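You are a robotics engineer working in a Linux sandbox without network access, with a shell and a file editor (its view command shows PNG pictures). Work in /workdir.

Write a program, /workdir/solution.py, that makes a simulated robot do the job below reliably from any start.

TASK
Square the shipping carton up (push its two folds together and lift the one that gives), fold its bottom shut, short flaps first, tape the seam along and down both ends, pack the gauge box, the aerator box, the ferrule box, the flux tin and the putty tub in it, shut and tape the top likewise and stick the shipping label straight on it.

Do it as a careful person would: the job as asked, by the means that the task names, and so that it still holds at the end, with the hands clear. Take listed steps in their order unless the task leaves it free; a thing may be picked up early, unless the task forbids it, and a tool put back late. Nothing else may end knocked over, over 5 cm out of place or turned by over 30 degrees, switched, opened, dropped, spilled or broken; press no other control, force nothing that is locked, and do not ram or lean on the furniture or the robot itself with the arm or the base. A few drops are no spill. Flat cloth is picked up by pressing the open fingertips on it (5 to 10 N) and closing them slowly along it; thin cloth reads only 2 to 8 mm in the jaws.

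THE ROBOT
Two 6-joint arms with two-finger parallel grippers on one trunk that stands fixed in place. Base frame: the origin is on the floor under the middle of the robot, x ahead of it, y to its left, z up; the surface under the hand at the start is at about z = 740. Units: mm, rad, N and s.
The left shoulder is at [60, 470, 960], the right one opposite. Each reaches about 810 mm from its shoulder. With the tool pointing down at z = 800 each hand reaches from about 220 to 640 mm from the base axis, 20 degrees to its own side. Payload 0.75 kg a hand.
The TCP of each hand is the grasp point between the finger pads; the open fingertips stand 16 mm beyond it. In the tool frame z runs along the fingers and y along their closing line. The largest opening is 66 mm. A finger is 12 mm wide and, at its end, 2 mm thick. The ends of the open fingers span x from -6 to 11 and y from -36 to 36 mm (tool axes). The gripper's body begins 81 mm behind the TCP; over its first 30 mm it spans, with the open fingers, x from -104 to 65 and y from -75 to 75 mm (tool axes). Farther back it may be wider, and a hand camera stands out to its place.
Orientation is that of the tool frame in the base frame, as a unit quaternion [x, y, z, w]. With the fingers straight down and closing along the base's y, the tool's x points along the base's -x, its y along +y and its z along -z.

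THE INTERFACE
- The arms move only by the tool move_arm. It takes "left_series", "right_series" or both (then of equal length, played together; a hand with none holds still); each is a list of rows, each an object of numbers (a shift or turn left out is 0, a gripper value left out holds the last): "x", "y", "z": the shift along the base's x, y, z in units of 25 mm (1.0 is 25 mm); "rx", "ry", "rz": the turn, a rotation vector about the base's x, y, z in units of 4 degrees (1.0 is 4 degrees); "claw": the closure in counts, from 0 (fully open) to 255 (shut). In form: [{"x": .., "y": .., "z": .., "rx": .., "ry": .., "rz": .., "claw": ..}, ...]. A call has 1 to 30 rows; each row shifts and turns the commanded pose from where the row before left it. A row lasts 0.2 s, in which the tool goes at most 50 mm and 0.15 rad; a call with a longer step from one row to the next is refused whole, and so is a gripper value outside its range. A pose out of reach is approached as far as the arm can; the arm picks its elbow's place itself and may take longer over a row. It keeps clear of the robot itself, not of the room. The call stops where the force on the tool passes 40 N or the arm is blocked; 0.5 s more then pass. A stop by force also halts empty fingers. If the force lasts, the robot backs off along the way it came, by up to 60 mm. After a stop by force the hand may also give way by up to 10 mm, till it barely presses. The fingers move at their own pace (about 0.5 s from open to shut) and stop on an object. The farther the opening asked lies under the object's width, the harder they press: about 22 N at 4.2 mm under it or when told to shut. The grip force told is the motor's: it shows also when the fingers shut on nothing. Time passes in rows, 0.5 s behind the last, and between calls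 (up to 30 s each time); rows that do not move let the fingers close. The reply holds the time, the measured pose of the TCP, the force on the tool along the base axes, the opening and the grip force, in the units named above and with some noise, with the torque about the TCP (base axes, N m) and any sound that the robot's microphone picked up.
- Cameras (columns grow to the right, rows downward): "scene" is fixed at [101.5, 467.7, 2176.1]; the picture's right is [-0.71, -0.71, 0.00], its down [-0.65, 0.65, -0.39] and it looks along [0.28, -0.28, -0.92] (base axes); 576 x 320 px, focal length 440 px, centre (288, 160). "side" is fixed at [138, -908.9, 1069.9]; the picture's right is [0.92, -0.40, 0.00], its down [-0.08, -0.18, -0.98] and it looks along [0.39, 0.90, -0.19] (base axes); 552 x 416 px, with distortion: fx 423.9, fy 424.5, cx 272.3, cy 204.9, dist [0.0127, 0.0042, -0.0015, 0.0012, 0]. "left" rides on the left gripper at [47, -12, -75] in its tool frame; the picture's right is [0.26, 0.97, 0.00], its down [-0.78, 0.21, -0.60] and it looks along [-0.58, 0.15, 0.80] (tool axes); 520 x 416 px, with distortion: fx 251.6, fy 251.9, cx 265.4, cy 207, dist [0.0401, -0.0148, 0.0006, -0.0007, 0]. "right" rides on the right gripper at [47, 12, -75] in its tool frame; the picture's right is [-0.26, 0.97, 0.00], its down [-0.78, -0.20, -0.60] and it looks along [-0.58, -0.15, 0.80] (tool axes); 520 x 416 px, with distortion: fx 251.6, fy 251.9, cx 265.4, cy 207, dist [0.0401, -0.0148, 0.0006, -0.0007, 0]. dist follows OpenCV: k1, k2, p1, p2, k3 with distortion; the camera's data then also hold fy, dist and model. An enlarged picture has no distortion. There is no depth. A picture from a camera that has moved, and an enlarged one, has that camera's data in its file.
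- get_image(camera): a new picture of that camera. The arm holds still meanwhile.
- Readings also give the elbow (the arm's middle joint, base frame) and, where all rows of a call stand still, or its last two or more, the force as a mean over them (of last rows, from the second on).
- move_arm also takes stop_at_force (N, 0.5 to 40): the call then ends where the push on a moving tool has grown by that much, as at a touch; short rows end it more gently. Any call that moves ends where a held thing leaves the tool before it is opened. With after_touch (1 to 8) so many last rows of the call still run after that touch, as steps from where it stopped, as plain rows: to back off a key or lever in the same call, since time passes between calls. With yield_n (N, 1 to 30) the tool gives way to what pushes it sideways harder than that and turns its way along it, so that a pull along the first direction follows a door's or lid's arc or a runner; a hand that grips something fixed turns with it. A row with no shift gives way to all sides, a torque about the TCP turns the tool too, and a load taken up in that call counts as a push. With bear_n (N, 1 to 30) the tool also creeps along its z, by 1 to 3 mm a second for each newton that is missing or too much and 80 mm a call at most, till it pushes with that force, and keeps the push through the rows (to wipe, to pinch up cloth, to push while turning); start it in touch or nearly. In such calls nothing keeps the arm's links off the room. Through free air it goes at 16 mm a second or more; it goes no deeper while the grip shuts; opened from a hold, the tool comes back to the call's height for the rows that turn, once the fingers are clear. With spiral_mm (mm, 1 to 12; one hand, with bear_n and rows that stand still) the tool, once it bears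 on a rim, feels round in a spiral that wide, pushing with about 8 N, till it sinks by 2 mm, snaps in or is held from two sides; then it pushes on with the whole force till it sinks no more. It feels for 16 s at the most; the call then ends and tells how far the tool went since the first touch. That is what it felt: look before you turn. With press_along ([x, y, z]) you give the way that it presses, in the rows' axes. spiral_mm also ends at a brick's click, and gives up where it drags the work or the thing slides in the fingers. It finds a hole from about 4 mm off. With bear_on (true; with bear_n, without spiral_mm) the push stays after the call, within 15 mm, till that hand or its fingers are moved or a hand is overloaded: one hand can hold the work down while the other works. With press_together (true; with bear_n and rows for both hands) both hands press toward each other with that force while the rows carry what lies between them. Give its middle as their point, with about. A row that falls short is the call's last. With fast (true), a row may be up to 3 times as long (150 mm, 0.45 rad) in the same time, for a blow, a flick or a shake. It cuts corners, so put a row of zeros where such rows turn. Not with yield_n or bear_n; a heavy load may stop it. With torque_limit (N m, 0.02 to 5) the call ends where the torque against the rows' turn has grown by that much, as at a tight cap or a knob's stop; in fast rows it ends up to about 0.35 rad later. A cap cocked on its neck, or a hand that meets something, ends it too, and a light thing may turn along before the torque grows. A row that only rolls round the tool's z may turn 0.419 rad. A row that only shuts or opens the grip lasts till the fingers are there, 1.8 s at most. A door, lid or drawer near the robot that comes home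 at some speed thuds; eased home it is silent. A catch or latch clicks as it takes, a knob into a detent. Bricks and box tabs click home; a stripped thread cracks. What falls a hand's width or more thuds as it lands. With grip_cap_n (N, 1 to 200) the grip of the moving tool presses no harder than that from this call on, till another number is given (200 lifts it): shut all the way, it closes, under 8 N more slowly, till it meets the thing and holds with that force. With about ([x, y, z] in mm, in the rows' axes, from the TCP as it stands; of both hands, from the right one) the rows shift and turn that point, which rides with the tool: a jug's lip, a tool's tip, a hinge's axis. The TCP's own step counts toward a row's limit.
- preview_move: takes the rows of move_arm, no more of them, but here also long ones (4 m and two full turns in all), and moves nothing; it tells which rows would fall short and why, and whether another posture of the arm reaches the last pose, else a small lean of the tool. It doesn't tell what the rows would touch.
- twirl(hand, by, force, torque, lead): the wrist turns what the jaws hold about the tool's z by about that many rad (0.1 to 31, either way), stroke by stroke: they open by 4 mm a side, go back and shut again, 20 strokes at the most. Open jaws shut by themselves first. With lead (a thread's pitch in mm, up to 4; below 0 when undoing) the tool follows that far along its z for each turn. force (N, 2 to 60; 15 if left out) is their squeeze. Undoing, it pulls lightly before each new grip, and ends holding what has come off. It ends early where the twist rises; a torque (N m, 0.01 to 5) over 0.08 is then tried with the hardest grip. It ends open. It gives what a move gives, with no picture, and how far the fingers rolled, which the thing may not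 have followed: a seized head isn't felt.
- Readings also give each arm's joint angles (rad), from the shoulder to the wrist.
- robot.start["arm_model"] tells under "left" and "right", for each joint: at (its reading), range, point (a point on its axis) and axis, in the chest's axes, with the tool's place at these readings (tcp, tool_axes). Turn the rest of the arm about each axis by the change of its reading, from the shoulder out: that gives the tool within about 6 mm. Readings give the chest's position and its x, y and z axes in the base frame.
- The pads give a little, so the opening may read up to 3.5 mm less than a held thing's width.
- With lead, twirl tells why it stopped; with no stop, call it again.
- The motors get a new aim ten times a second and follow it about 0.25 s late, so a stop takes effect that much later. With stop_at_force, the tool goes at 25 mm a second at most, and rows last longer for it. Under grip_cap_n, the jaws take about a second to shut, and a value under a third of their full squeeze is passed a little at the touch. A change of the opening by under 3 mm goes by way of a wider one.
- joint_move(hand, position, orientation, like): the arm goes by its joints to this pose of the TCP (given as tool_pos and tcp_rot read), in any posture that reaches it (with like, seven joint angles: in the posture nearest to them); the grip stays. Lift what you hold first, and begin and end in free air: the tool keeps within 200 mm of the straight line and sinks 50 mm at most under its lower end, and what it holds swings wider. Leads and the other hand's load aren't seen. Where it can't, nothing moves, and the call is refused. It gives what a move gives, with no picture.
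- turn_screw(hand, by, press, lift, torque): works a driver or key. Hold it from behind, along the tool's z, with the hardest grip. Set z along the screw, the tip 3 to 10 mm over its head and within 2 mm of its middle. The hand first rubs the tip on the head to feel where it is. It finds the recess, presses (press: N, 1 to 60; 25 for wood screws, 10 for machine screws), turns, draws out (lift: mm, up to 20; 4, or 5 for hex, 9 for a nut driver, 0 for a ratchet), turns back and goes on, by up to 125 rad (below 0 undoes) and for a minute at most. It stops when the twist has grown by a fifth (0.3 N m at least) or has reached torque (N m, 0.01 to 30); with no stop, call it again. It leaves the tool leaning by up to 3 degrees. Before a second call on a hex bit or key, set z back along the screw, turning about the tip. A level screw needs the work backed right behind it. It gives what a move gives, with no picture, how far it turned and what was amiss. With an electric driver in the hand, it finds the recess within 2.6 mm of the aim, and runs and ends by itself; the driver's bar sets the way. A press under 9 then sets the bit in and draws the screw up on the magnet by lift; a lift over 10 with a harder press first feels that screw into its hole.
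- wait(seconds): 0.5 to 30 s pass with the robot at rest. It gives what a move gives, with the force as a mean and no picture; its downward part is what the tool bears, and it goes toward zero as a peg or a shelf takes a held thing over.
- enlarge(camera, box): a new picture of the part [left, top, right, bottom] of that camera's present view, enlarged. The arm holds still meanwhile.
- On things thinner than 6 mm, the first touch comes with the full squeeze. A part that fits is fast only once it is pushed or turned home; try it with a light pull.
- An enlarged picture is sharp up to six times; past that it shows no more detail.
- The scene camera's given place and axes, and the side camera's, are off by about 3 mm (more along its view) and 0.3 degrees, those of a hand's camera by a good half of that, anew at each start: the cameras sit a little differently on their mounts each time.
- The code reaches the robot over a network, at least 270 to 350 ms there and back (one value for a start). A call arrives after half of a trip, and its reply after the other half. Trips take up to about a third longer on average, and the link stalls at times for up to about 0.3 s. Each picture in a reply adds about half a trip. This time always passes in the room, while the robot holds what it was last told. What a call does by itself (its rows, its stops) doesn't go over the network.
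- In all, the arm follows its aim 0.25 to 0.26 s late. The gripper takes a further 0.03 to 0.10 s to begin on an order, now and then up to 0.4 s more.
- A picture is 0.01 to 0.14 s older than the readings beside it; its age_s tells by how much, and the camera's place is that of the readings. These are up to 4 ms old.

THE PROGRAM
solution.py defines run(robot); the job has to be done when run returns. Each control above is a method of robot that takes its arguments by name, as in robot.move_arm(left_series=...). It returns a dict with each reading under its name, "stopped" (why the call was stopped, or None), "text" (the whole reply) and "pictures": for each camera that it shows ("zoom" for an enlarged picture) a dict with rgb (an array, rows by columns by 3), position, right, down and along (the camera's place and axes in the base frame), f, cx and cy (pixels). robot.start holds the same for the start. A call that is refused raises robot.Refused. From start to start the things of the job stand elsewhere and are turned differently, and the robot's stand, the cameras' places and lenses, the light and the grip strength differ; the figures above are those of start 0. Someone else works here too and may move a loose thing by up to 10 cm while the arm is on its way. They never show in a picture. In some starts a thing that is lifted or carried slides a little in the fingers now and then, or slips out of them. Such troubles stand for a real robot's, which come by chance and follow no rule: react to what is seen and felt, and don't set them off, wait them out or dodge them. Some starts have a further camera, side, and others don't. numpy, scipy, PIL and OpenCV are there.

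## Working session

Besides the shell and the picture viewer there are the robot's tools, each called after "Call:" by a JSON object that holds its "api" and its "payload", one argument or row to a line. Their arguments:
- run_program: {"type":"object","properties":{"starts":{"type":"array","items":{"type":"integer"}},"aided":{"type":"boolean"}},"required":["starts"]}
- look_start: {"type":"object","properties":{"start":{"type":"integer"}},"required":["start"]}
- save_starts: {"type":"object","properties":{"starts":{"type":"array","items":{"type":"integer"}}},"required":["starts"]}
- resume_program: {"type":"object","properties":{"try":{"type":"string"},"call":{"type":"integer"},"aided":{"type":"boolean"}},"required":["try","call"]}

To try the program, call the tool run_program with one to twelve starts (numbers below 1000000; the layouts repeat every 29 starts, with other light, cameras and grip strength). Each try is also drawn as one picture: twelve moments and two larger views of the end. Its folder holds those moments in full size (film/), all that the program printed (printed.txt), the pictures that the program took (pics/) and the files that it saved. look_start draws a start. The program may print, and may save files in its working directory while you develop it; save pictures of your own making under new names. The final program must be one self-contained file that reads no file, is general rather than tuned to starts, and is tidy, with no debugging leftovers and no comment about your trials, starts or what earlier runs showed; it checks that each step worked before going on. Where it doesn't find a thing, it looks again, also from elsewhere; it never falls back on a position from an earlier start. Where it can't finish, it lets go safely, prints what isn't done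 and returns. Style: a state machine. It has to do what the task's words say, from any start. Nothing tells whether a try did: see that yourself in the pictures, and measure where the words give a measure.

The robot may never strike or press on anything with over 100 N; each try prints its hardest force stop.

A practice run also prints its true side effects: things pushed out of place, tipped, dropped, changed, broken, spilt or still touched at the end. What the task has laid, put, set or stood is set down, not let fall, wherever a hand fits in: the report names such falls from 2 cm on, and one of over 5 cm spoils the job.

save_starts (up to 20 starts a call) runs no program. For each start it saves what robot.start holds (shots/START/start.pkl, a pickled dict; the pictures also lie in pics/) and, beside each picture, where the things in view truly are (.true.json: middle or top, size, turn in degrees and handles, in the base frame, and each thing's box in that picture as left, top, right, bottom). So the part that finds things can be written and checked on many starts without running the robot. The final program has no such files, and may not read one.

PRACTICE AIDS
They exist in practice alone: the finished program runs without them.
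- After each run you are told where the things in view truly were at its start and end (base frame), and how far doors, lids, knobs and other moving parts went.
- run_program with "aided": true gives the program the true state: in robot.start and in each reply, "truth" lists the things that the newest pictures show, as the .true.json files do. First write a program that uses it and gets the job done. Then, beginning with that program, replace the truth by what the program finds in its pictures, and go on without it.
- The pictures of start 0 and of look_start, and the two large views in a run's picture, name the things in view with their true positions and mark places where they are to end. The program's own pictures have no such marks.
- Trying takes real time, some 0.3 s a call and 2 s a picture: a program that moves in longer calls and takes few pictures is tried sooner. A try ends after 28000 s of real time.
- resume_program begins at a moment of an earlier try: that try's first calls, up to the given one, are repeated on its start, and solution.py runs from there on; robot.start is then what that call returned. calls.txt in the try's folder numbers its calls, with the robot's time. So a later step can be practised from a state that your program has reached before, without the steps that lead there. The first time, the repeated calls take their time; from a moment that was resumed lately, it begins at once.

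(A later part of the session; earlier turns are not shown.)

```bash
cd /workdir && cat fin/e_sight.py fin/f_eye.py
```

```text
# ---------------------------------------------------------------- finding shapes in pictures

# Hue and its leeway, and the saturations between which a pixel comes to count, all against the table's grey.
COLOURS = {'brown': (63, 24, 0.12, 0.38), 'orange': (64, 12, 0.56, 0.72), 'red': (32, 14, 0.25, 0.6),
           'yellow': (78, 11, 0.5, 0.8), 'green': (162, 35, 0.12, 0.32), 'blue': (-115, 30, 0.16, 0.4),
           'purple': (-28, 30, 0.12, 0.3)}
UNSEEN = 0.35   # what a hidden pixel counts for in a search

Edges = namedtuple('Edges', 'a b t normal pixel')   # at t between two corners, the outline crosses this pixel
Fit = namedtuple('Fit', 'x match seen')             # the share of the visible outline that is met, the visible share


def ramp(value, low, high):
    return np.clip((value - low) / (high - low), 0, 1)


def tint(rgb):
    logs = np.log(rgb.astype(np.float32) + 6)
    return np.stack([logs[..., 0] - logs[..., 1], (logs[..., 0] + logs[..., 1]) / 2 - logs[..., 2]], -1)


class Picture:
    """A pinhole picture; the columns of its camera's R are right, down and along."""

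    def __init__(self, data):
        self.rgb = np.ascontiguousarray(data['rgb'])
        left, _, right = np.linalg.svd(np.column_stack([data['right'], data['down'], data['along']]))
        self.camera = self.reported = Pose(np.array(data['position'], float), left @ right)
        self.f, self.centre = float(data['f']), vec(data['cx'], data['cy']) - 0.5
        self.size = np.array(self.rgb.shape[1::-1])

    def pixel(self, points, camera=None):
        camera = camera or self.camera
        q = (points - camera.p) @ camera.R
        return q[..., :2] / np.maximum(q[..., 2:], 10) * self.f + self.centre

    def shows(self, pixels):
        return ((pixels >= 0) & (pixels <= self.size - 1)).all(-1)

    def scale(self, points):
        """Pixels to the millimetre at these points."""
        return self.f / np.maximum((points - self.camera.p) @ self.camera.R[:, 2], 30)

    def sample(self, image, pixels, outside=0.0):
        return cv2.remap(image, pixels.astype(np.float32), None, cv2.INTER_LINEAR, borderValue=outside)

    def table(self, middle, reach):
        """The colours of the table, or of what hides it, round a point."""
        steps = np.linspace(-reach, reach, 40)
        pixels = self.pixel(np.stack(np.meshgrid(middle[0] + steps, middle[1] + steps, [TABLE]), -1)[:, :, 0])
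        return self.sample(self.rgb, pixels)[self.shows(pixels)]

    def grey(self, middle, reach):
        """The table's tint: the commonest among the lighter pixels that are not brown."""
        colours = self.table(middle, reach)
        tints = tint(colours[colours.min(1) > 45])
        grey = np.median(tints[tints[:, 1] < np.percentile(tints[:, 1], 40)], 0)
        for _ in range(5):
            off = np.linalg.norm(tints - grey, axis=1)
            grey = tints[off <= max(0.06, off.min())].mean(0)
        return grey

    def lightness(self, grey, middle, reach, usual):
        """The table's lightness round a point."""
        colours = self.table(middle, reach)
        plain = colours[(np.linalg.norm(tint(colours) - grey, axis=1) < 0.15) & (colours.min(1) > 35)]
        return float(np.percentile(plain.mean(1), 60)) if len(plain) > 40 else usual

    def develop(self, grey, lightness):
        """Works out hue, saturation and lightness against the table's."""
        smooth = cv2.GaussianBlur(self.rgb.astype(np.float32), (0, 0), 0.7)
        a, b = np.moveaxis(tint(smooth) - grey.astype(np.float32), -1, 0)
        self.hue, self.saturation, self.light = np.degrees(np.arctan2(b, a)), np.hypot(a, b), smooth.mean(2) / lightness
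        self.dark = ((self.light < 0.56) & (self.saturation < 0.3) | (self.light < 0.17)).astype(np.float32)
        return self

    def share(self, *colours):
        """For each pixel, how far it is of one of the colours."""
        shares = []
        for colour in colours:
            if colour == 'white':
                shares.append(ramp(self.light, 1.2, 1.45) * ramp(self.saturation, 0.3, 0.2))
            else:
                hue, leeway, low, high = COLOURS[colour]
                shares.append(ramp(self.saturation, low, high) * ramp(self.light, 0.1, 0.2)
                              * ramp(np.abs(wrap(self.hue - hue)), 1.3 * leeway, 0.7 * leeway))
        return np.minimum(sum(shares), 1).astype(np.float32)

    def cover(self, parts):
        return fill([self.pixel(part) for part in parts], self.size)


def fill(polygons, size):
    image = np.zeros(size[::-1], np.float32)
    for points in polygons:
        cv2.fillConvexPoly(image, cv2.convexHull(np.clip(points * 16, -1e6, 1e6).round().astype(np.int32)), 1, shift=4)
    return image


def search(picture, share, shape, x, reach, turns, cell):
    """The place and heading near x where the shape covers most of the colour and has least of it round about."""
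    eye = picture.camera.p
    height = np.vstack(shape(x))[:, 2].mean()
    shadows = [[(eye[:2] - x[:2] + (part - eye)[:, :2] * (height - eye[2]) / (part[:, 2:] - eye[2])) / cell
                for part in shape(x + turn * np.eye(len(x))[2])] for turn in turns]
    n, m = int(np.abs(np.vstack(sum(shadows, []))).max()) + 7, (np.ones(2) * reach / cell).astype(int)
    spans = [x[i] + cell * np.arange(-n - m[i], n + m[i] + 1) for i in (0, 1)]
    pixels = picture.pixel(np.stack(np.meshgrid(*spans, [height]), -1)[:, :, 0])
    plan, sure = picture.sample(np.maximum(share, UNSEEN * picture.dark), pixels, UNSEEN), picture.sample(share, pixels)
    best = None
    for turn, shadow in zip(turns, shadows):
        inside = fill([part + n for part in shadow], (2 * n + 1, 2 * n + 1))
        around = cv2.dilate(inside, np.ones((11, 11))) - inside
        marks = cv2.matchTemplate(plan, inside / inside.sum() - around / around.sum(), cv2.TM_CCORR)
        covered = cv2.matchTemplate(sure, inside / inside.sum(), cv2.TM_CCORR)
        marks = np.minimum(marks, 2 * covered)
        j, i = np.unravel_index(marks.argmax(), marks.shape)
        if best is None or marks[j, i] > best[0]:
            best = marks[j, i], x + np.r_[cell * (i - m[0]), cell * (j - m[1]), turn, np.zeros(len(x) - 3)]
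    return best


def outline(picture, share, parts, reach):
    """Where the colour ends within reach of the parts' outline; how many points of it are in sight, and of how many."""
    points = np.vstack(parts)
    pixels, scale = picture.pixel(points), float(np.median(picture.scale(points)))
    found, first = [], 0
    for part in parts:
        hull = first + cv2.convexHull(pixels[first:first + len(part)].astype(np.float32), returnPoints=False)[:, 0]
        for a, b in zip(hull, np.roll(hull, -1)):
            n = math.ceil(norm(points[a] - points[b]) / 4 - 0.3)
            found += [(a, b, (i + 0.5) / n) for i in range(n)]
        first += len(part)
    a, b, t = np.array(found).T
    a, b, t = a.astype(int), b.astype(int), t[:, None]
    middle, along = picture.pixel(points[a] * (1 - t) + points[b] * t), pixels[b] - pixels[a]
    normal = along[:, ::-1] * (1, -1) / (np.linalg.norm(along, axis=1, keepdims=True) + 1e-9)
    width, span = max(2, round(2 * scale)), max(2, round(reach * scale))
    free = picture.sample(picture.cover(parts), middle[:, None] + normal[:, None] * vec(2, 2 + width)[:, None]).max(1) < 0.2
    if not free.any():
        return Edges(a[free], b[free], t[free], normal[free], middle[free]), 0, 1
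    a, b, t, middle, normal = a[free], b[free], t[free], middle[free], normal[free]
    lines = middle[:, None] + normal[:, None] * (np.arange(-span - width, span + width) + 0.5)[:, None]
    sums, dark = (np.pad(np.cumsum(values, 1), ((0, 0), (1, 0))) / width for values in
                  (picture.sample(share, lines), np.maximum(picture.sample(picture.dark, lines), ~picture.shows(lines))))
    inner, outer = sums[:, width:-width] - sums[:, :-2 * width], sums[:, 2 * width:] - sums[:, width:-width]
    hidden = dark[:, 2 * width:] - dark[:, width:-width] > 0.4
    steps = np.where(hidden, 0, inner - outer)
    rows, k = np.arange(len(a)), (steps - 0.25 * np.abs(np.linspace(-1, 1, 2 * span + 1))).argmax(1)
    good = steps[rows, k] > 0.5
    offset = k - span + (inner + outer - 1)[rows, k] * width * 0.5
    edges = Edges(*(value[good] for value in (a, b, t, normal, middle + normal * offset[:, None])))
    return edges, int((good | ~hidden[:, span]).sum()), len(a)


def misfit(picture, edges, parts, camera=None):
    """By how many millimetres the parts' outline is off the edges."""
    points = np.vstack(parts)
    points = points[edges.a] * (1 - edges.t) + points[edges.b] * edges.t
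    return ((picture.pixel(points, camera) - edges.pixel) * edges.normal).sum(1) / picture.scale(points)


def solve(errors, x, expected, spread, tolerance, rounds=3):
    """Robust least squares, with each number believed to lie within its spread of the expected value."""
    for _ in range(rounds):
        error = errors(x)
        slopes = np.column_stack([errors(x + step) - error for step in np.diag(spread / 100)]) * 100
        weighted = slopes.T * (0.3 / (1 + (error / tolerance) ** 2))
        x = x - spread * np.linalg.solve(weighted @ slopes + np.eye(len(x)), weighted @ error + (x - expected) / spread)
    return x


def fit(picture, share, shape, x, spread, reaches=(10, 6, 4, 3), expected=None):
    """Draws a shape onto the edges of its colour."""
    expected, spread = x if expected is None else expected, np.array(spread, float)
    for reach in reaches:
        edges, visible, whole = outline(picture, share, shape(x), reach)
        if len(edges.a) < 6:
            return Fit(x, 0.0, 0.0)
        x = solve(lambda k: misfit(picture, edges, shape(k)), x, expected, spread, reach / 3)
    leeway = 1.5 + 0.5 / float(picture.scale(shape(x)[0][0]))
    return Fit(x, float((np.abs(misfit(picture, edges, shape(x))) < leeway).sum()) / visible, visible / whole)


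# ---------------------------------------------------------------- looking for things

SCENE = 'scene'
CAMERA = vec(47, 0, -75)   # a hand's camera, in the tool's axes
RESTS = (vec(215, 400, 1000), vec(200, 190, 960))
LOOKOUTS = [vec(x, y, TABLE) for x in (400, 620) for y in (-450, -150, 150, 400)]


def remounted(camera, by):
    return Pose(camera.p + camera.R @ by[:3], camera.R @ spin(np.radians(by[3:])))


class Thing:
    """What a thing looks like, and the numbers of its shape: as last seen, or as expected till it is found."""

    def __init__(self, name, colours, shape, x, spread, turns, bulk=None):
        self.name, self.colours, self.turns, self.found = name, colours, turns, False
        self.become(shape, x, spread, bulk)

    def become(self, shape, x, spread, bulk=None):
        self.shape, self.x, self.spread, self.bulk = shape, np.array(x, float), spread, bulk or shape

    def frame(self, z=TABLE):
        return Frame(level(self.x, z), self.x[2])

    def points(self):
        return np.vstack(self.shape(self.x))

    def paint(self, picture):
        """The picture as it is to be read for this thing, and how far each pixel may belong to it."""
        share, scale = picture.share(*self.colours), min(float(picture.scale(self.points().mean(0))), 2.5)
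        disc = lambda radius: cv2.getStructuringElement(cv2.MORPH_ELLIPSE, (2 * math.ceil(radius * scale) + 1,) * 2)
        if self.name in ITEMS:
            near = cv2.dilate(cv2.morphologyEx(share, cv2.MORPH_OPEN, disc(1)), disc(20))
            share = np.minimum(share + near * picture.share('white'), 1)
        if self.name in ITEMS or self.name == 'label':
            share = cv2.morphologyEx(share, cv2.MORPH_CLOSE, disc(2.5))
        if self.name == 'label':   # what is dark round it is its feeder, not an arm
            picture = copy.copy(picture)
            picture.dark = 0 * picture.dark
        return picture, share


class Eye:
    """Finds things. All places are as the scene camera has them; the arms are calibrated to agree."""

    def __init__(self, rig):
        self.rig = rig
        self.lens = {name: Picture(data) for name, data in rig.robot.start['pictures'].items()}
        self.table = {}   # its tint and lightness in each camera
        self.gauge(SCENE, self.lens[SCENE], vec(480, 0), 300)
        self.mount = {h: np.zeros(6) for h in SIDES}   # how a hand's camera sits off its given place
        tool = rig.arm[RIGHT].reading
        self.seat = Pose((self.lens[RIGHT].reported.p - tool.p) @ tool.R, tool.R.T @ self.lens[RIGHT].reported.R)
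        self.things = {thing.name: thing for thing in (
            Thing('carton', ('brown',), lying_carton, (450, 0, -90, 2), (20, 20, 5, 0.1), range(-45, 46, 5)),
            Thing('signboard', ('white', 'brown'), signboard, (700, 0, 0), (30, 30, 8), range(-32, 33, 8)),
            Thing('gun', ('orange', 'red'), lying_gun, (400, -450, 0), (20, 20, 8), range(-180, 180, 10), gun_bulk),
            Thing('label', ('white',), solid(LABEL, TABLE + FEEDER[2]), (650, -380, 0), (20, 20, 8), range(-56, 57, 8), feeder),
            *(Thing(name, (item.colour,), solid(item.size, TABLE, CIRCLE if item.round else CUBE), (480, 230, 0),
                    (10, 10, 0.01 if item.round else 8), [0] if item.round else range(0, 180, 10))
              for name, item in ITEMS.items()))}

    def gauge(self, camera, picture, middle, reach):
        grey = picture.grey(middle, reach)
        self.table[camera] = grey, picture.lightness(grey, middle, reach, 105.0)

    def camera(self, h, picture, error=None, mount=None):
        """Where a hand's camera truly was."""
        return remounted(self.rig.arm[h].correct(picture.reported, picture.joints, error),
                         self.mount[h] if mount is None else mount)

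    def look(self, camera, points, margin):
        """A new picture; that of the scene camera is enlarged round the points."""
        lens = self.lens[camera]
        low, high = np.zeros(2), lens.size
        if camera == SCENE:
            pixels = lens.pixel(np.vstack([points + margin * heading(a) for a in range(0, 360, 45)]))
            low = np.clip(pixels.min(0), 0, lens.size - 60)
            high = np.clip(pixels.max(0), low + 60, lens.size)
        box = [int(k) for k in (*low, *high)]
        picture = Picture(self.rig.call('enlarge', camera=camera, box=box)['pictures']['zoom'])
        middle, reach = points.mean(0), max(np.ptp(points, axis=0).max() / 2 + margin, 150)
        if camera in SIDES:
            picture.joints = self.rig.arm[camera].joints
            picture.camera = self.camera(camera, picture)
        if camera not in self.table:
            self.gauge(camera, picture, middle, reach)
        grey, usual = self.table[camera]
        return picture.develop(grey, min(max(picture.lightness(grey, middle, reach, usual), 0.7 * usual), 1.15 * usual))

    def match(self, picture, thing, reach, turns):
        """The best fit of a thing within reach of its last place, if it is a good one."""
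        (picture, share), size = thing.paint(picture), np.ptp(thing.points(), axis=0).max()
        for name in ('signboard', 'gun'):
            if name != thing.name and thing.name != 'carton' and self.things[name].found:
                share = share * (1 - picture.cover(self.things[name].shape(self.things[name].x)))
        cell = 3 if size < 150 else 5
        mark, x = search(picture, share, thing.shape, thing.x, reach, turns, cell)
        found = fit(picture, share, thing.shape, x, thing.spread, (2.5 * cell, 6, 4, 3))
        return found if mark > 0.3 and found.match > 0.6 and found.seen > 0.5 else None

    def spot(self, name, picture, reach, anew=False):
        """Tells whether a picture shows the thing, and takes down where."""
        thing = self.things[name]
        anew = anew or not thing.found or len(thing.turns) == 1
        found = self.match(picture, thing, reach, thing.turns if anew else range(-24, 25, 4))
        if found:
            thing.x, thing.found = found.x, True
            self.enter_up(name)
        return bool(found)

    def enter_up(self, name):
        thing = self.things[name]
        self.rig.room[name] = [bounds(part) for part in thing.bulk(thing.x)]

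    def glance(self, name, camera, reach, anew=False):
        return self.spot(name, self.look(camera, self.things[name].points(), reach + 20), reach, anew)

    def find(self, name):
        """Looks for a thing: in the scene, again with the arms out of the way, and then from the hands."""
        thing, rig = self.things[name], self.rig
        if thing.found and self.glance(name, SCENE, 40):
            return thing.frame()
        free = [h for h in SIDES if not rig.arm[h].held]
        for rest in RESTS:
            self.rest(*free, where=rest)
            if self.glance(name, SCENE, 130 if thing.found and rest is RESTS[0] else 380, True):
                return thing.frame()
        for target in [thing.points().mean(0)] * thing.found + sorted(LOOKOUTS, key=lambda p: norm(p[:2] - thing.x[:2])):
            for h in free:
                views = self.views(h, target) if target[1] * SIGN[h] > -200 else []
                if views:
                    rig.travel(h, min(views, key=lambda q: np.abs(q - rig.arm[h].q).sum()))
                    rig.settle(h, rounds=1, within=0)
                    thing.x[:2] = target[:2]
                    seen = self.glance(name, h, 200, True)
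                    self.rest(h)
                    if seen:
                        return thing.frame()
                    break
        raise Trouble(f'the {name} is nowhere to be seen')

    def rest(self, *hands, where=RESTS[0]):
        """Takes hands out of the scene camera's view of the table."""
        for h in hands:
            p = where * vec(1, SIGN[h], 1)
            if norm(self.rig.arm[h].goal.p - p) > 20:
                self.rig.enter(h, *([Pose(p, aim(-Z, x=side * Y))] for side in (1, -1)))

    def views(self, h, target):
        """Postures in which a hand's camera sees a point from well above it."""
        found, boxes, other = [], self.rig.obstacles(), self.rig.arm[OTHER[h]].balls()
        for tilt, azimuth, roll in itertools.product((12, 28, 42), range(0, 360, 45), range(0, 360, 60)):
            way = heading(azimuth) * sin(tilt) - Z * cos(tilt)
            pose = touch(target - 330 * way, aim(way, x=heading(roll)) @ rot(Y, 22), CAMERA)
            found += [q for q in postures(h, pose) if slack(q) > 0.2 and clearance(arm_balls(h, q, OPEN), boxes, other) > 50]
        return found

    def calibrate(self, h):
        """Finds how far an arm's readings are off, from varied views of the flat carton and of what lies beside it."""
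        rig, carton = self.rig, self.things['carton']
        before = self.find('carton')
        beside = [thing.points().mean(0) for thing in self.things.values()
                  if thing.found and thing.name in (ITEMS if h == LEFT else ('gun', 'label'))]
        chosen, pictures = [], []
        for target, count in ((carton.points().mean(0), 5), (np.mean(beside or [carton.points().mean(0)], 0), 3)):
            views = np.array(self.views(h, target))
            for _ in range(count):
                apart = [np.linalg.norm(views - q, axis=1) for q, _ in chosen or [(rig.arm[h].q, None)]]
                chosen.append((views[np.min(apart, 0).argmax()], count == 5))
        while chosen:
            chosen.sort(key=lambda view: -np.abs(view[0] - rig.arm[h].q).max())
            q, centred = chosen.pop()
            rig.travel(h, q, OPEN)
            rig.wait(0.5)
            pictures.append((self.look(h, carton.points(), 100), centred))
        self.rest(h)
        if self.find('carton').apart(before) > 5:
            raise Trouble('the carton was moved during the calibration')
        self.adjust(h, pictures)

    def adjust(self, h, pictures):
        """Fits the errors of an arm and of its camera so that the pictures show the things where they are."""
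        carton, arm = self.things['carton'], self.rig.arm[h]
        things = [thing for thing in self.things.values() if thing.found and thing.name != 'signboard']
        shapes = {thing: thing.shape(thing.x) for thing in things}
        painted = {(p, thing): thing.paint(p) for p, _ in pictures for thing in things
                   if thing is carton or p.shows(p.pixel(thing.points().mean(0)))}
        edges = {}
        for p in (p for p, centred in pictures if centred):
            x = search(*painted[p, carton], carton.shape, carton.x, 70, range(-12, 13, 3), 5)[1]
            x = fit(*painted[p, carton], carton.shape, x, carton.spread, (16, 12)).x
            edges[p, carton] = outline(*painted[p, carton], carton.shape(x), 14)[0]

        def errors(k):
            cameras = {p: self.camera(h, p, k[:9], k[9:15]) for p, _ in pictures}
            shapes[carton] = carton.shape(carton.x + vec(0, 0, k[15], 0))
            return np.concatenate([misfit(p, found, shapes[thing], cameras[p]) for (p, thing), found in edges.items()]) / 2

        spread = vec(*[2.5] * 6, 8, 8, 4, *[1.5] * 3, *[0.2] * 3, 0.4)
        e = solve(errors, 0 * spread, 0 * spread, spread, 15, 4)
        for reach in (12, 8, 6, 4, 3):
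            for (p, thing), (shown, share) in painted.items():
                p.camera = shown.camera = self.camera(h, p, e[:9], e[9:15])
                if (p, thing) in edges or reach < 10:
                    edges[p, thing] = outline(shown, share, shapes[thing], reach)[0]
            e = solve(errors, e, 0 * e, spread, reach / 6)
        if len(errors(e)) < 500 or np.median(np.abs(errors(e))) > 0.6:
            raise Trouble(f'the views from the {h} hand do not agree')
        arm.recalibrate(e[:9])
        self.mount[h] = e[9:15]

    def held_gun(self, axes, grip):
        """The roller's place and the gun's axes in the right tool's, if it was gripped with these axes at this point."""
        picture = self.look(RIGHT, np.array([level(self.rig.arm[RIGHT].goal.p, TABLE)]), 200)
        picture.camera = remounted(self.seat, self.mount[RIGHT])
        shares, spread = (picture.share('red'), picture.share('orange')), vec(8, 1, 5, 1.5, 8, 1.5)

        def seat(x):
            R = axes @ spin(np.radians(x[3:]))
            return R @ (x[:3] - grip), R

        fits = []
        for droop in (2, 12, 22, 32):
            x = expected = vec(0, 0, 0, 0, droop, 0)
            for reach in (10, 8, 6, 4, 3, 2):
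                edges = [outline(picture, share, [part], reach)[0] for share, part in zip(shares, gun_parts(*seat(x)))]
                errors = lambda k: np.concatenate([misfit(picture, found, [part])
                                                   for found, part in zip(edges, gun_parts(*seat(k)))])
                x = solve(errors, x, expected, spread, reach / 4)
            fits.append((np.clip(1 - np.abs(errors(x)), 0, 1).sum(), x))
        mark, x = max(fits, key=lambda found: found[0])
        if mark < 20:
            raise Trouble('the tape gun is not to be seen in the fingers')
        handle, R = seat(x)
        return handle + R @ ROLLER, R
```

```bash
cd /workdir && cat fin/g_items.py fin/h_square.py
```

```text
# ---------------------------------------------------------------- the five items

PACKING_PLACE = Frame(vec(390, 50, TABLE), 0)
FLOOR = TABLE + 2 * BOARD
# Where each item goes in the carton (along, across, height of its foot); the hand's body has to fit between the flaps.
SLOTS = {'gauge box': (-40, 33, 0), 'aerator box': (30, 38, 0), 'ferrule box': (30, -33, 0),
         'flux tin': (-40, 30, 36), 'putty tub': (-40, -42, 0)}
Grasp = namedtuple('Grasp', 'R cost')   # the hand's orientation in the item's axes


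class Packing:
    """Sets the items aside, where the left hand reaches them from straight above, and later into the carton."""

    PADS = vec(2, 0, 8)
    REACH = 578   # of the left hand pointing down, from its shoulder

    def __init__(self, rig, eye):
        self.rig, self.eye = rig, eye
        self.foot = dict.fromkeys(ITEMS, TABLE)   # the height that each item stands at
        self.extent = None                        # of the part of the table that the items were found on
        self.holding, self.packed = {}, []

    def place(self, name):
        return self.eye.things[name].frame(self.foot[name])

    def take_down(self, name, at):
        item, thing = ITEMS[name], self.eye.things[name]
        self.foot[name] = at.origin[2]
        thing.become(solid(item.size, at.origin[2], CIRCLE if item.round else CUBE), (*at.origin[:2], at.yaw), thing.spread)
        self.eye.enter_up(name)

    def hand(self, name, at, R, back=0, up=0, gap=None):
        R = rot(Z, at.yaw) @ R
        return touch(at.at(0, 0, ITEMS[name].size[2] - 8 + up) - back * R[:, 2], R, self.PADS, gap=gap)

    def grasps(self, name, tilts):
        item = ITEMS[name]
        play = [0] + [side * off for off in (12, 24) for side in (1, -1) if item.size[1] / cos(off) < 52]
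        yaws = [(a, 0) for a in range(0, 360, 30)] if item.round else [(a, off) for a in (0, 180) for off in play]
        return sorted((Grasp(rot(Z, a + off) @ rot(Y, tilt) @ aim(-Z, x=X), abs(tilt) / 600 + abs(off) / 200)
                       for a, off in yaws for tilt in tilts if len(tilts) > 1 or not off), key=lambda grasp: grasp.cost)

    def approach(self, name, at, R):
        gap = min(OPEN, ITEMS[name].size[1] + 22)
        return [self.hand(name, at, R, 40, 60, gap), self.hand(name, at, R, 15, 25, gap), self.hand(name, at, R, gap=gap)]

    def choose(self, h, name, tilts):
        """The mark of the best grasp, above zero if it can be done, and that grasp."""
        marks = []
        for grasp in self.grasps(name, tilts):
            mark = self.rig.rate(h, self.approach(name, self.place(name), grasp.R), (name, 'table'), 4)[0]
            marks.append((mark, min(mark, 0.12) - grasp.cost * (mark > 0), grasp.R))
        mark, _, R = max(marks, key=lambda entry: (entry[0] > 0, entry[1] + 0.1 * entry[0]))
        return mark, R

    def pick(self, h, name, tilts):
        """Lifts an item; tells whether the hand could get at it."""
        rig, eye = self.rig, self.eye
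        for attempt in range(4):
            eye.find(name)
            expected, (mark, R) = self.place(name), self.choose(h, name, tilts)
            if mark < -0.05:
                return False
            rig.enter(h, self.approach(name, expected, R))
            rig.settle(h, rounds=1, within=0)
            if (eye.glance(name, h, 25) or attempt == 2) and self.place(name).apart(expected, 40) < 15:
                break
        else:
            raise Trouble(f'the {name} does not keep its place')
        _, over, down = self.approach(name, self.place(name), R)
        rig.go(h, over, step=20)
        rig.settle(h)
        rig.go(h, down, step=8, still=1)
        rig.settle(h, rounds=1)
        if not rig.clasp(h, ITEMS[name].size[1]):
            rig.grip({h: OPEN})
            rig.go(h, shifted(down, 90 * Z)._replace(gap=None))
            raise Trouble(f'the fingers missed the {name}')
        at, size = self.place(name), ITEMS[name].size
        if not ITEMS[name].round:
            R = rot(Z, -wrap(bearing(R[:, 1]) - 90, 180)) @ R
        self.holding[h] = name, R
        rig.room.pop(name, None)
        reach = size[0] / 2 - size[2] / 2
        centres = [(self.PADS + vec(k * reach, 0, 8 - size[2] / 2) @ R) for k in (-1, 0, 1)]
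        rig.arm[h].held, rig.arm[h].weight = (np.column_stack([centres, [max(size[1:]) / 2] * 3]),), 1.0
        rig.go(h, shifted(down, 70 * Z)._replace(gap=None), step=15)
        self.check(h)
        return True

    def check(self, h):
        name = self.holding[h][0]
        if not self.rig.holds(h, ITEMS[name].size[1]):
            del self.holding[h]
            self.rig.arm[h].let_go()
            raise Trouble(f'the {name} has slipped out of the fingers')

    def put(self, h, at, *way):
        """Sets the held item down at a place, by way of some poses, and goes back that way."""
        rig, (name, R) = self.rig, self.holding[h]
        rig.go(h, *way, self.hand(name, at, R, up=22), step=15)
        rig.settle(h)
        self.check(h)
        rig.go(h, self.hand(name, at, R, up=0.5), step=6, still=2)
        rig.grip({h: min(OPEN, ITEMS[name].size[1] + 9)})
        del self.holding[h]
        rig.arm[h].let_go()
        rig.go(h, self.hand(name, at, R, 10, 25), *way[::-1], step=20)
        self.take_down(name, at)

    def handy(self, p, spare=0):
        """Whether a place is off the carton's ground and under the left hand."""
        return p[1] >= 285 + spare - max(0, p[0] - 540) and norm((p - shoulder(LEFT))[:2]) <= self.REACH - spare

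    def spots(self, name):
        """Free and handy places for an item, the best first."""
        (near, _), (_, left) = self.extent
        size, boxes = ITEMS[name].size, self.rig.obstacles((name, 'table', 'trunk'))
        outline = CIRCLE[::2] if ITEMS[name].round else np.array([[i, j, 0] for i in (-1, -0.5, 0, 0.5, 1) for j in (-1, 0, 1)])
        found = []
        for x, y, yaw in itertools.product(np.arange(near, 640, 12), np.arange(max(left + 25, 292), 220, -12), (90, 0)):
            at = Frame(vec(x, y, TABLE), yaw)
            if self.handy(at.origin, 6):
                points = at.at(0, 0, 3) + (outline * size * (0.5, 0.5, 0)) @ rot(Z, yaw).T
                room = min(distance(points, box).min() for box in boxes)
                found.append((min(room, 24) - 0.02 * min(room, 150) + 0.05 * min(y, 360) - 3 * (yaw == 0), room, at))
        return [at for _, room, at in sorted(found, key=lambda entry: -entry[0]) if room > 4]

    def set_aside(self, h, spots):
        """Puts what a hand holds down at the first of the spots that it gets to."""
        rig, (name, R) = self.rig, self.holding[h]
        held, rig.arm[h].held = rig.arm[h].held, ()
        turned = (Frame(at.origin, at.yaw + turn) for at in spots for turn in range(0, 360, 45 if ITEMS[name].round else 180))
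        plans = ((at, [self.hand(name, at, R, up=up, gap=ITEMS[name].size[1] + 9) for up in (70, 0)]) for at in turned)
        at = next((at for at, plan in plans if rig.rate(h, plan, ('table',), 4)[0] > 0.02), None)
        rig.arm[h].held = held
        if at is None:
            raise Trouble(f'there is no room to set the {name} down')
        high = self.hand(name, at, R, up=75)
        rig.enter(h, [high, self.hand(name, at, R)])
        self.put(h, at, high)

    def fetch(self, name):
        """Brings an item to a handy place; the right hand passes on, over the flat carton, what is out of the left's reach."""
        tilts = (0, 15, -15, 30, -30, 42, -42, 52, -52)
        if not self.pick(LEFT, name, tilts):
            carton = self.eye.things['carton']
            if carton.shape is not lying_carton or not self.pick(RIGHT, name, tilts):
                raise Trouble(f'no hand can get at the {name}')
            on = [Frame(carton.frame().at(i, j, 13), yaw) for i in range(-70, 200, 30) for j in (-60, -20, 20) for yaw in (50, 0, 90)]
            self.set_aside(RIGHT, sorted(on, key=lambda at: norm(at.origin - vec(390, 20, TABLE))))
            self.eye.rest(RIGHT)
            if not self.pick(LEFT, name, tilts):
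                raise Trouble(f'the left hand cannot get at the {name}')
        self.set_aside(LEFT, self.spots(name))

    def clear(self, lane):
        """Moves aside every item that is not handy, or is in the lane that a hand needs."""
        places = np.array([self.eye.find(name).origin[:2] for name in ITEMS])
        self.extent = self.extent or (places.min(0), places.max(0))
        self.rig.room['lane'] = [lane]
        for _ in range(2 * len(ITEMS)):
            astray = [name for name in ITEMS if not self.handy(self.place(name).origin) or self.foot[name] > TABLE
                      or distance(self.eye.things[name].points(), lane).min() < 0]
            if not astray:
                break
            self.fetch(min(astray, key=lambda name: norm(self.place(name).origin - shoulder(LEFT))))
        del self.rig.room['lane']
        if astray:
            raise Trouble('the items do not stay where they are put')

    def pack(self, name):
        rig, (i, j, z) = self.rig, SLOTS[name]
        if LEFT not in self.holding and not self.pick(LEFT, name, (0,)):
            self.fetch(name)
            return
        carton = self.eye.find('carton')
        R, way = self.holding[LEFT][1], None
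        yaw = carton.yaw + math.copysign(90, j) - bearing(R[:, 0])
        at = Frame(carton.at(i, j, FLOOR - TABLE + z), yaw)
        way = [self.hand(name, Frame(carton.at(i * k, j * (k + 0.2 * (k < 0.5)), up), yaw), R)
               for k, up in ((0.4, 235 - ITEMS[name].size[2] / 2), (0.8, FLOOR - TABLE + z + 48))]
        rig.enter(LEFT, way + [self.hand(name, at, R)])
        rig.settle(LEFT, rounds=1)
        self.put(LEFT, at, *way)
        self.packed.append(name)
        rig.room.pop(name)


# ---------------------------------------------------------------- squaring the carton up

STANDING_PLACE = Frame(vec(380, -30, TABLE), -90)
FOLDING_PLACE = Frame(vec(405, -95, TABLE), -28)


def pinch(h, centre, axes, skew, bend, along, slant, roll, back=0, gap=None):
    """The fingers on a short bottom flap, which they bend outward; axes: along the carton, to its top, across it."""
    a, t, w = axes.T
    b, out = a * cos(skew) + w * sin(skew), (w * cos(skew) - a * sin(skew)) * SIGN[h]
    hinge = centre - SIGN[h] * LONG / 2 * a + BOARD / 2 * out + along * b - SHORT_WALL / 2 * t
    R = aim((t * cos(bend[1]) - out * sin(bend[1])) * cos(slant) - b * sin(slant), x=-b * roll)
    return Pose(hinge + 62 * (out * sin(bend[0]) - t * cos(bend[0])) - back * R[:, 2], R, ZERO, gap)


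class Squaring:
    """Opens the flat carton between the hands, stands it bottom up and bends its corners till it stays square."""

    def __init__(self, rig, eye):
        self.rig, self.eye, self.carton = rig, eye, eye.things['carton']
        self.force = 9

    def stop(self, at, dip, j=0, out=0, up=0, push=ZERO):
        """The shut left hand against the fold that stays down."""
        return touch(at.at(-LONG / 2 - 2 - out, j, 2 + up), aim(at.u * cos(dip) - Z * sin(dip), x=at.v), (2.5, 0, 16), push, 0)

    def fork(self, at, dip, j=0, out=0, up=0, push=ZERO, opened=2, r=SHORT):
        """The open right hand against the fold that gives."""
        wall, off = at.u * cos(opened) + Z * sin(opened), at.u * sin(opened) - Z * cos(opened)
        point = at.at(LONG / 2 + out, j, 4 + up) + r * wall + 4 * min(1, opened / 40) * off
        return touch(point, aim(-at.u * cos(dip) - Z * sin(dip), x=at.u), (-4, 0, 10), push, OPEN)

    def clamps(self, h, at, goal):
        """Ways for a hand to get at its fold and to go with it."""
        hand = self.stop if h == LEFT else self.fork
        for dip, j in itertools.product((75, 62, 50, 86), (0, -45, 45, -90)):
            yield [hand(at, dip, j, 6, 90), hand(at, dip, j, 9, 12), hand(at, dip, j, 9),
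                   *(hand(k, dip, j, push=4 * SIGN[h] * k.u - 1.5 * Z) for k in (at, Frame(at.toward(goal, 0.3).origin, at.yaw), goal)),
                   hand(goal, dip, j, 10, 3), hand(goal, dip, j, 10, 90)]

    def lane(self):
        """The room that the left hand needs beside the flat carton."""
        return self.carton.frame().box((-LONG / 2 - 20, 0, 20), (70, 70, 60))

    def opening(self, at):
        force = self.force
        start = [self.fork(at, 60, out=15, up=90), self.fork(at, 60, out=15, up=20), self.fork(at, 60, out=10),
                 self.fork(at, 60, push=-4 * at.u)]
        lift = [self.fork(at, dip, push=-k * force * at.u, opened=a)
                for k, a, dip in ((0.7, 3, 62), (1, 4, 66), (1, 6, 72), (1, 8, 76), (0.9, 12, 76))]
        arc = [self.fork(at, np.interp(a, (12, 38), (76, 45)), opened=a, r=np.interp(a, (30, 60), (SHORT, 158)),
                         push=-np.interp(a, (18, 38, 70, 100), (6, 2, 3, 5)) * unit(at.u * (LONG + SHORT * cos(a)) + Z * SHORT * sin(a)))
               for a in (18, 28, 38, 50, 62, 72, 82, 92, 102)]
        return start, lift, arc

    def site(self):
        """The nearest to the best place for opening the carton that has room for it."""
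        rig, now = self.rig, self.carton.frame()
        boxes = rig.obstacles(('carton', 'table', 'trunk'))
        rim = np.array([[i, j, 8] for i in range(-125, 301, 25) for j in (-137, -68, 0, 68, 137)])
        cost = lambda at: abs(at.origin[0] - 480) + 0.3 * abs(at.origin[1] + 40) + 3 * abs(at.yaw + 90) - 25 * (at is now)
        sites = [now] + [Frame(vec(x, y, TABLE), yaw) for x in range(495, 400, -15) for y in range(-70, 81, 30) for yaw in (-90, -97, -83)]
        for at in sorted(sites, key=cost):
            if min(distance(at.origin + rim @ rot(Z, at.yaw).T, box).min() for box in boxes) > (2 if at is now else 10):
                start, lift, arc = self.opening(at)
                plans = {RIGHT: start + lift + arc, LEFT: [self.stop(at, 50, out=10, up=90), self.stop(at, 50)]}
                if all(rig.rate(h, plan, ('carton', 'table'))[0] > 0 for h, plan in plans.items()):
                    return at
        raise Trouble('there is no room to open the carton')

    def slide(self, goal):
        """Takes the flat carton to a place between the two hands."""
        rig, at = self.rig, self.carton.frame()
        plans = {}
        for h in SIDES:
            ways = list(self.clamps(h, at, goal))
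            plans[h] = ways[rig.enter(h, *ways, but=('carton', 'table'), bias=0.004)]
        part = lambda i, k: {h: plan[i:k] for h, plan in plans.items()}
        self.confirm(at)
        rig.move(part(1, 2), step=20)
        rig.settle(*SIDES)
        rig.move(part(2, 4), step=6, still=1)
        rig.move(part(4, 6), step=12, turn=3, still=1)
        self.carton.x[:3] = *goal.origin[:2], goal.yaw
        self.eye.enter_up('carton')
        rig.move(part(6, 8), step=15)

    def confirm(self, at):
        """Makes sure, with the hands over it, that the carton has not been moved."""
        if not self.eye.glance('carton', SCENE, 120) or self.carton.frame().apart(at) > 12:
            raise Trouble('the carton is no longer where it was')

    def open(self):
        """Pushes the folds together, lifts the one that gives past upright and holds it there till the creases set."""
        rig, at = self.rig, self.carton.frame()
        start, lift, arc = self.opening(at)
        rig.enter(LEFT, [self.stop(at, 50, out=10, up=90), self.stop(at, 50)])
        if self.carton.x[3] > 10:
            opened = self.carton.x[3]
            start, lift = [self.fork(at, 45, out=25, up=up, opened=opened, r=160) for up in (90, 20, 0)], []
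            arc = arc[np.searchsorted((18, 28, 38, 50, 62, 72, 82, 92), opened):]
        rig.enter(RIGHT, start + lift + arc)
        self.confirm(at)
        rig.move({LEFT: self.stop(at, 50, out=10, up=15), RIGHT: start[1]}, step=20)
        rig.settle(*SIDES)
        rig.go(LEFT, self.stop(at, 50, out=10, push=-2 * Z), self.stop(at, 50, out=-1, push=2 * at.u - 2 * Z), step=6)
        rig.go(LEFT, self.stop(at, 50, out=-1, push=8 * at.u - 18 * Z), step=10, still=1)
        rig.go(RIGHT, *start[2:], step=6, still=1)
        if lift:
            rig.go(RIGHT, *lift, step=5, turn=2, still=1)
        rig.go(RIGHT, *arc, step=10, still=1)
        rig.wait(12)
        back = [self.fork(at, 45, opened=a, r=150) for a in (85, 70, 55)] + [self.fork(at, 45, opened=42, r=160)]
        rig.move({RIGHT: back, LEFT: self.stop(at, 50, push=-4 * Z)}, step=12)
        self.force = min(self.force + 4, 17)
        self.carton.become(lying_carton, (*at.origin[:2], at.yaw, 58), (20, 20, 5, 15))
        self.eye.enter_up('carton')
        rig.move({RIGHT: [shifted(back[-1], 40 * at.u + 20 * Z), shifted(back[-1], 60 * at.u + 130 * Z)],
                  LEFT: [self.stop(at, 50, out=15, up=15), self.stop(at, 50, out=50, up=150)]})

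    def turned(self, h, start, k, hold, skew=None, lift=15, **more):
        """A hand's pose when the carton is at k on its way from lying to standing."""
        at, opened = start
        skew = np.interp(k, (0.3, 0.6, 1), (opened, max(opened, 70), 90)) if skew is None else skew
        turn = wrap(STANDING_PLACE.yaw - at.yaw) * k - 0.9 * max(0, skew - max(90, opened))
        axes = rot(Z, turn) @ rot(at.u, -90 * k) @ rot(Z, at.yaw)
        height = lift + (FLAP + LONG_WALL / 2) * sin(90 * k) + (BOARD + SHORT / 2 * sin(skew)) * cos(90 * k)
        centre = at.at(SHORT / 2 * cos(opened), 0) * (1 - k) + STANDING_PLACE.origin * k + height * Z
        return pinch(h, centre, axes, skew, more.pop('bend', [15 + 5 * k * SIGN[h]] * 2), 25, *hold, **more)

    def stand(self):
        """Takes the half-open carton by its short bottom flaps, tips it up, overbends its corners and sets it down."""
        rig = self.rig
        start, holds = (self.carton.frame(), self.carton.x[3]), {}

        def reach(h, hold):
            first = lambda back: self.turned(h, start, 0, hold, lift=0, bend=(0, 12), back=back, gap=56)
            return [shifted(first(50), 70 * Z), first(50), first(0)]

        def both(*steps, **more):
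            return {h: [self.turned(h, start, k, holds[h], skew, **more) for k, skew in steps] for h in SIDES}

        up, over = [(k, None) for k in (0, 0.15, 0.3, 0.5, 0.7, 0.85, 1)], [(1, skew) for skew in (102, 115, 128, 141)]
        for h in SIDES:
            options = list(itertools.product((0, 10, 20, 30, -10), (1, -1)))
            plans = [reach(h, hold) + [self.turned(h, start, k, hold, skew) for k, skew in up + over] for hold in options]
            holds[h] = options[rig.enter(h, *plans, but=('carton',))]
        self.confirm(start[0])
        rig.move({h: reach(h, holds[h])[1] for h in SIDES}, step=20)
        rig.settle(*SIDES)
        rig.move({h: reach(h, holds[h])[2] for h in SIDES}, step=10, still=1)
        rig.move(both((0, None), lift=0, bend=(6, 12), gap=0), step=3, still=3)
        if not all(rig.holds(h, BOARD) for h in SIDES):
            raise Trouble('the fingers missed a flap')
        for h in SIDES:
            rig.arm[h].weight = 0.7
        rig.move(both(*up), step=15, turn=5)
        self.carton.become(standing_carton(RIM_ON_FLAPS), (*STANDING_PLACE.origin[:2], STANDING_PLACE.yaw, 88, -5, -5, 0, 0),
                           (20, 20, 6, 8, 6, 6, 3, 3))
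        rig.move(both(*over), step=15, turn=5)
        rig.wait(12)
        rig.move(both(*over[::-1], (1, 90)), step=15, turn=5)
        self.release(both((1, 90), lift=-2))

    def release(self, poses):
        rig = self.rig
        for h in SIDES:
            rig.arm[h].weight = 0.0
        rig.move(poses, step=5, still=1)
        rig.grip(dict.fromkeys(SIDES, 45))
        self.eye.enter_up('carton')
        rig.move({h: shifted(rig.arm[h].goal, -55 * rig.arm[h].goal.R[:, 2])._replace(gap=None) for h in SIDES}, step=15)

    def place(self):
        """Takes the standing carton by its short flaps to the place for folding, and squares it on the way."""
        rig, (at, skew), holds = self.rig, (self.carton.frame(), self.carton.x[3]), {}

        def pose(h, k, hold, lift=0, bend=1.0, skewed=None, **more):
            frame, lean_out = at.toward(FOLDING_PLACE, k), hold[0] * (0.7 + 0.3 * k)
            return pinch(h, frame.at(0, 0, FLAP + LONG_WALL / 2 + lift), np.column_stack([frame.u, -Z, frame.v]),
                         skew + (90 - skew) * k if skewed is None else skewed, (lean_out * bend, lean_out), 0, *hold[1:], **more)

        def plan(h, hold):
            return [pose(h, 0, hold, bend=0.3, back=back, gap=OPEN) for back in (75, 45, 0)] + [pose(h, k, hold, 12) for k in (0, 0.5, 1)]

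        for h in SIDES:
            options = list(itertools.product((15, 5, 22), (-10, -20, 0), (1, -1)))
            holds[h] = options[rig.enter(h, *(plan(h, hold) for hold in options), but=('carton',), bias=0.002)]
        part = lambda i, k: {h: plan(h, holds[h])[i:k] for h in SIDES}
        rig.move(part(1, 2), step=20)
        rig.settle(*SIDES)
        rig.move(part(2, 3), step=10)
        rig.grip(dict.fromkeys(SIDES, 0))
        if not all(rig.holds(h, BOARD) for h in SIDES):
            raise Trouble('the fingers missed a flap')
        rig.move(part(3, 6), step=12, turn=4)
        rig.settle(*SIDES, rounds=1)
        self.carton.x[:4] = *FOLDING_PLACE.origin[:2], FOLDING_PLACE.yaw, 88
        self.release({h: pose(h, 1, holds[h], -2) for h in SIDES})
```

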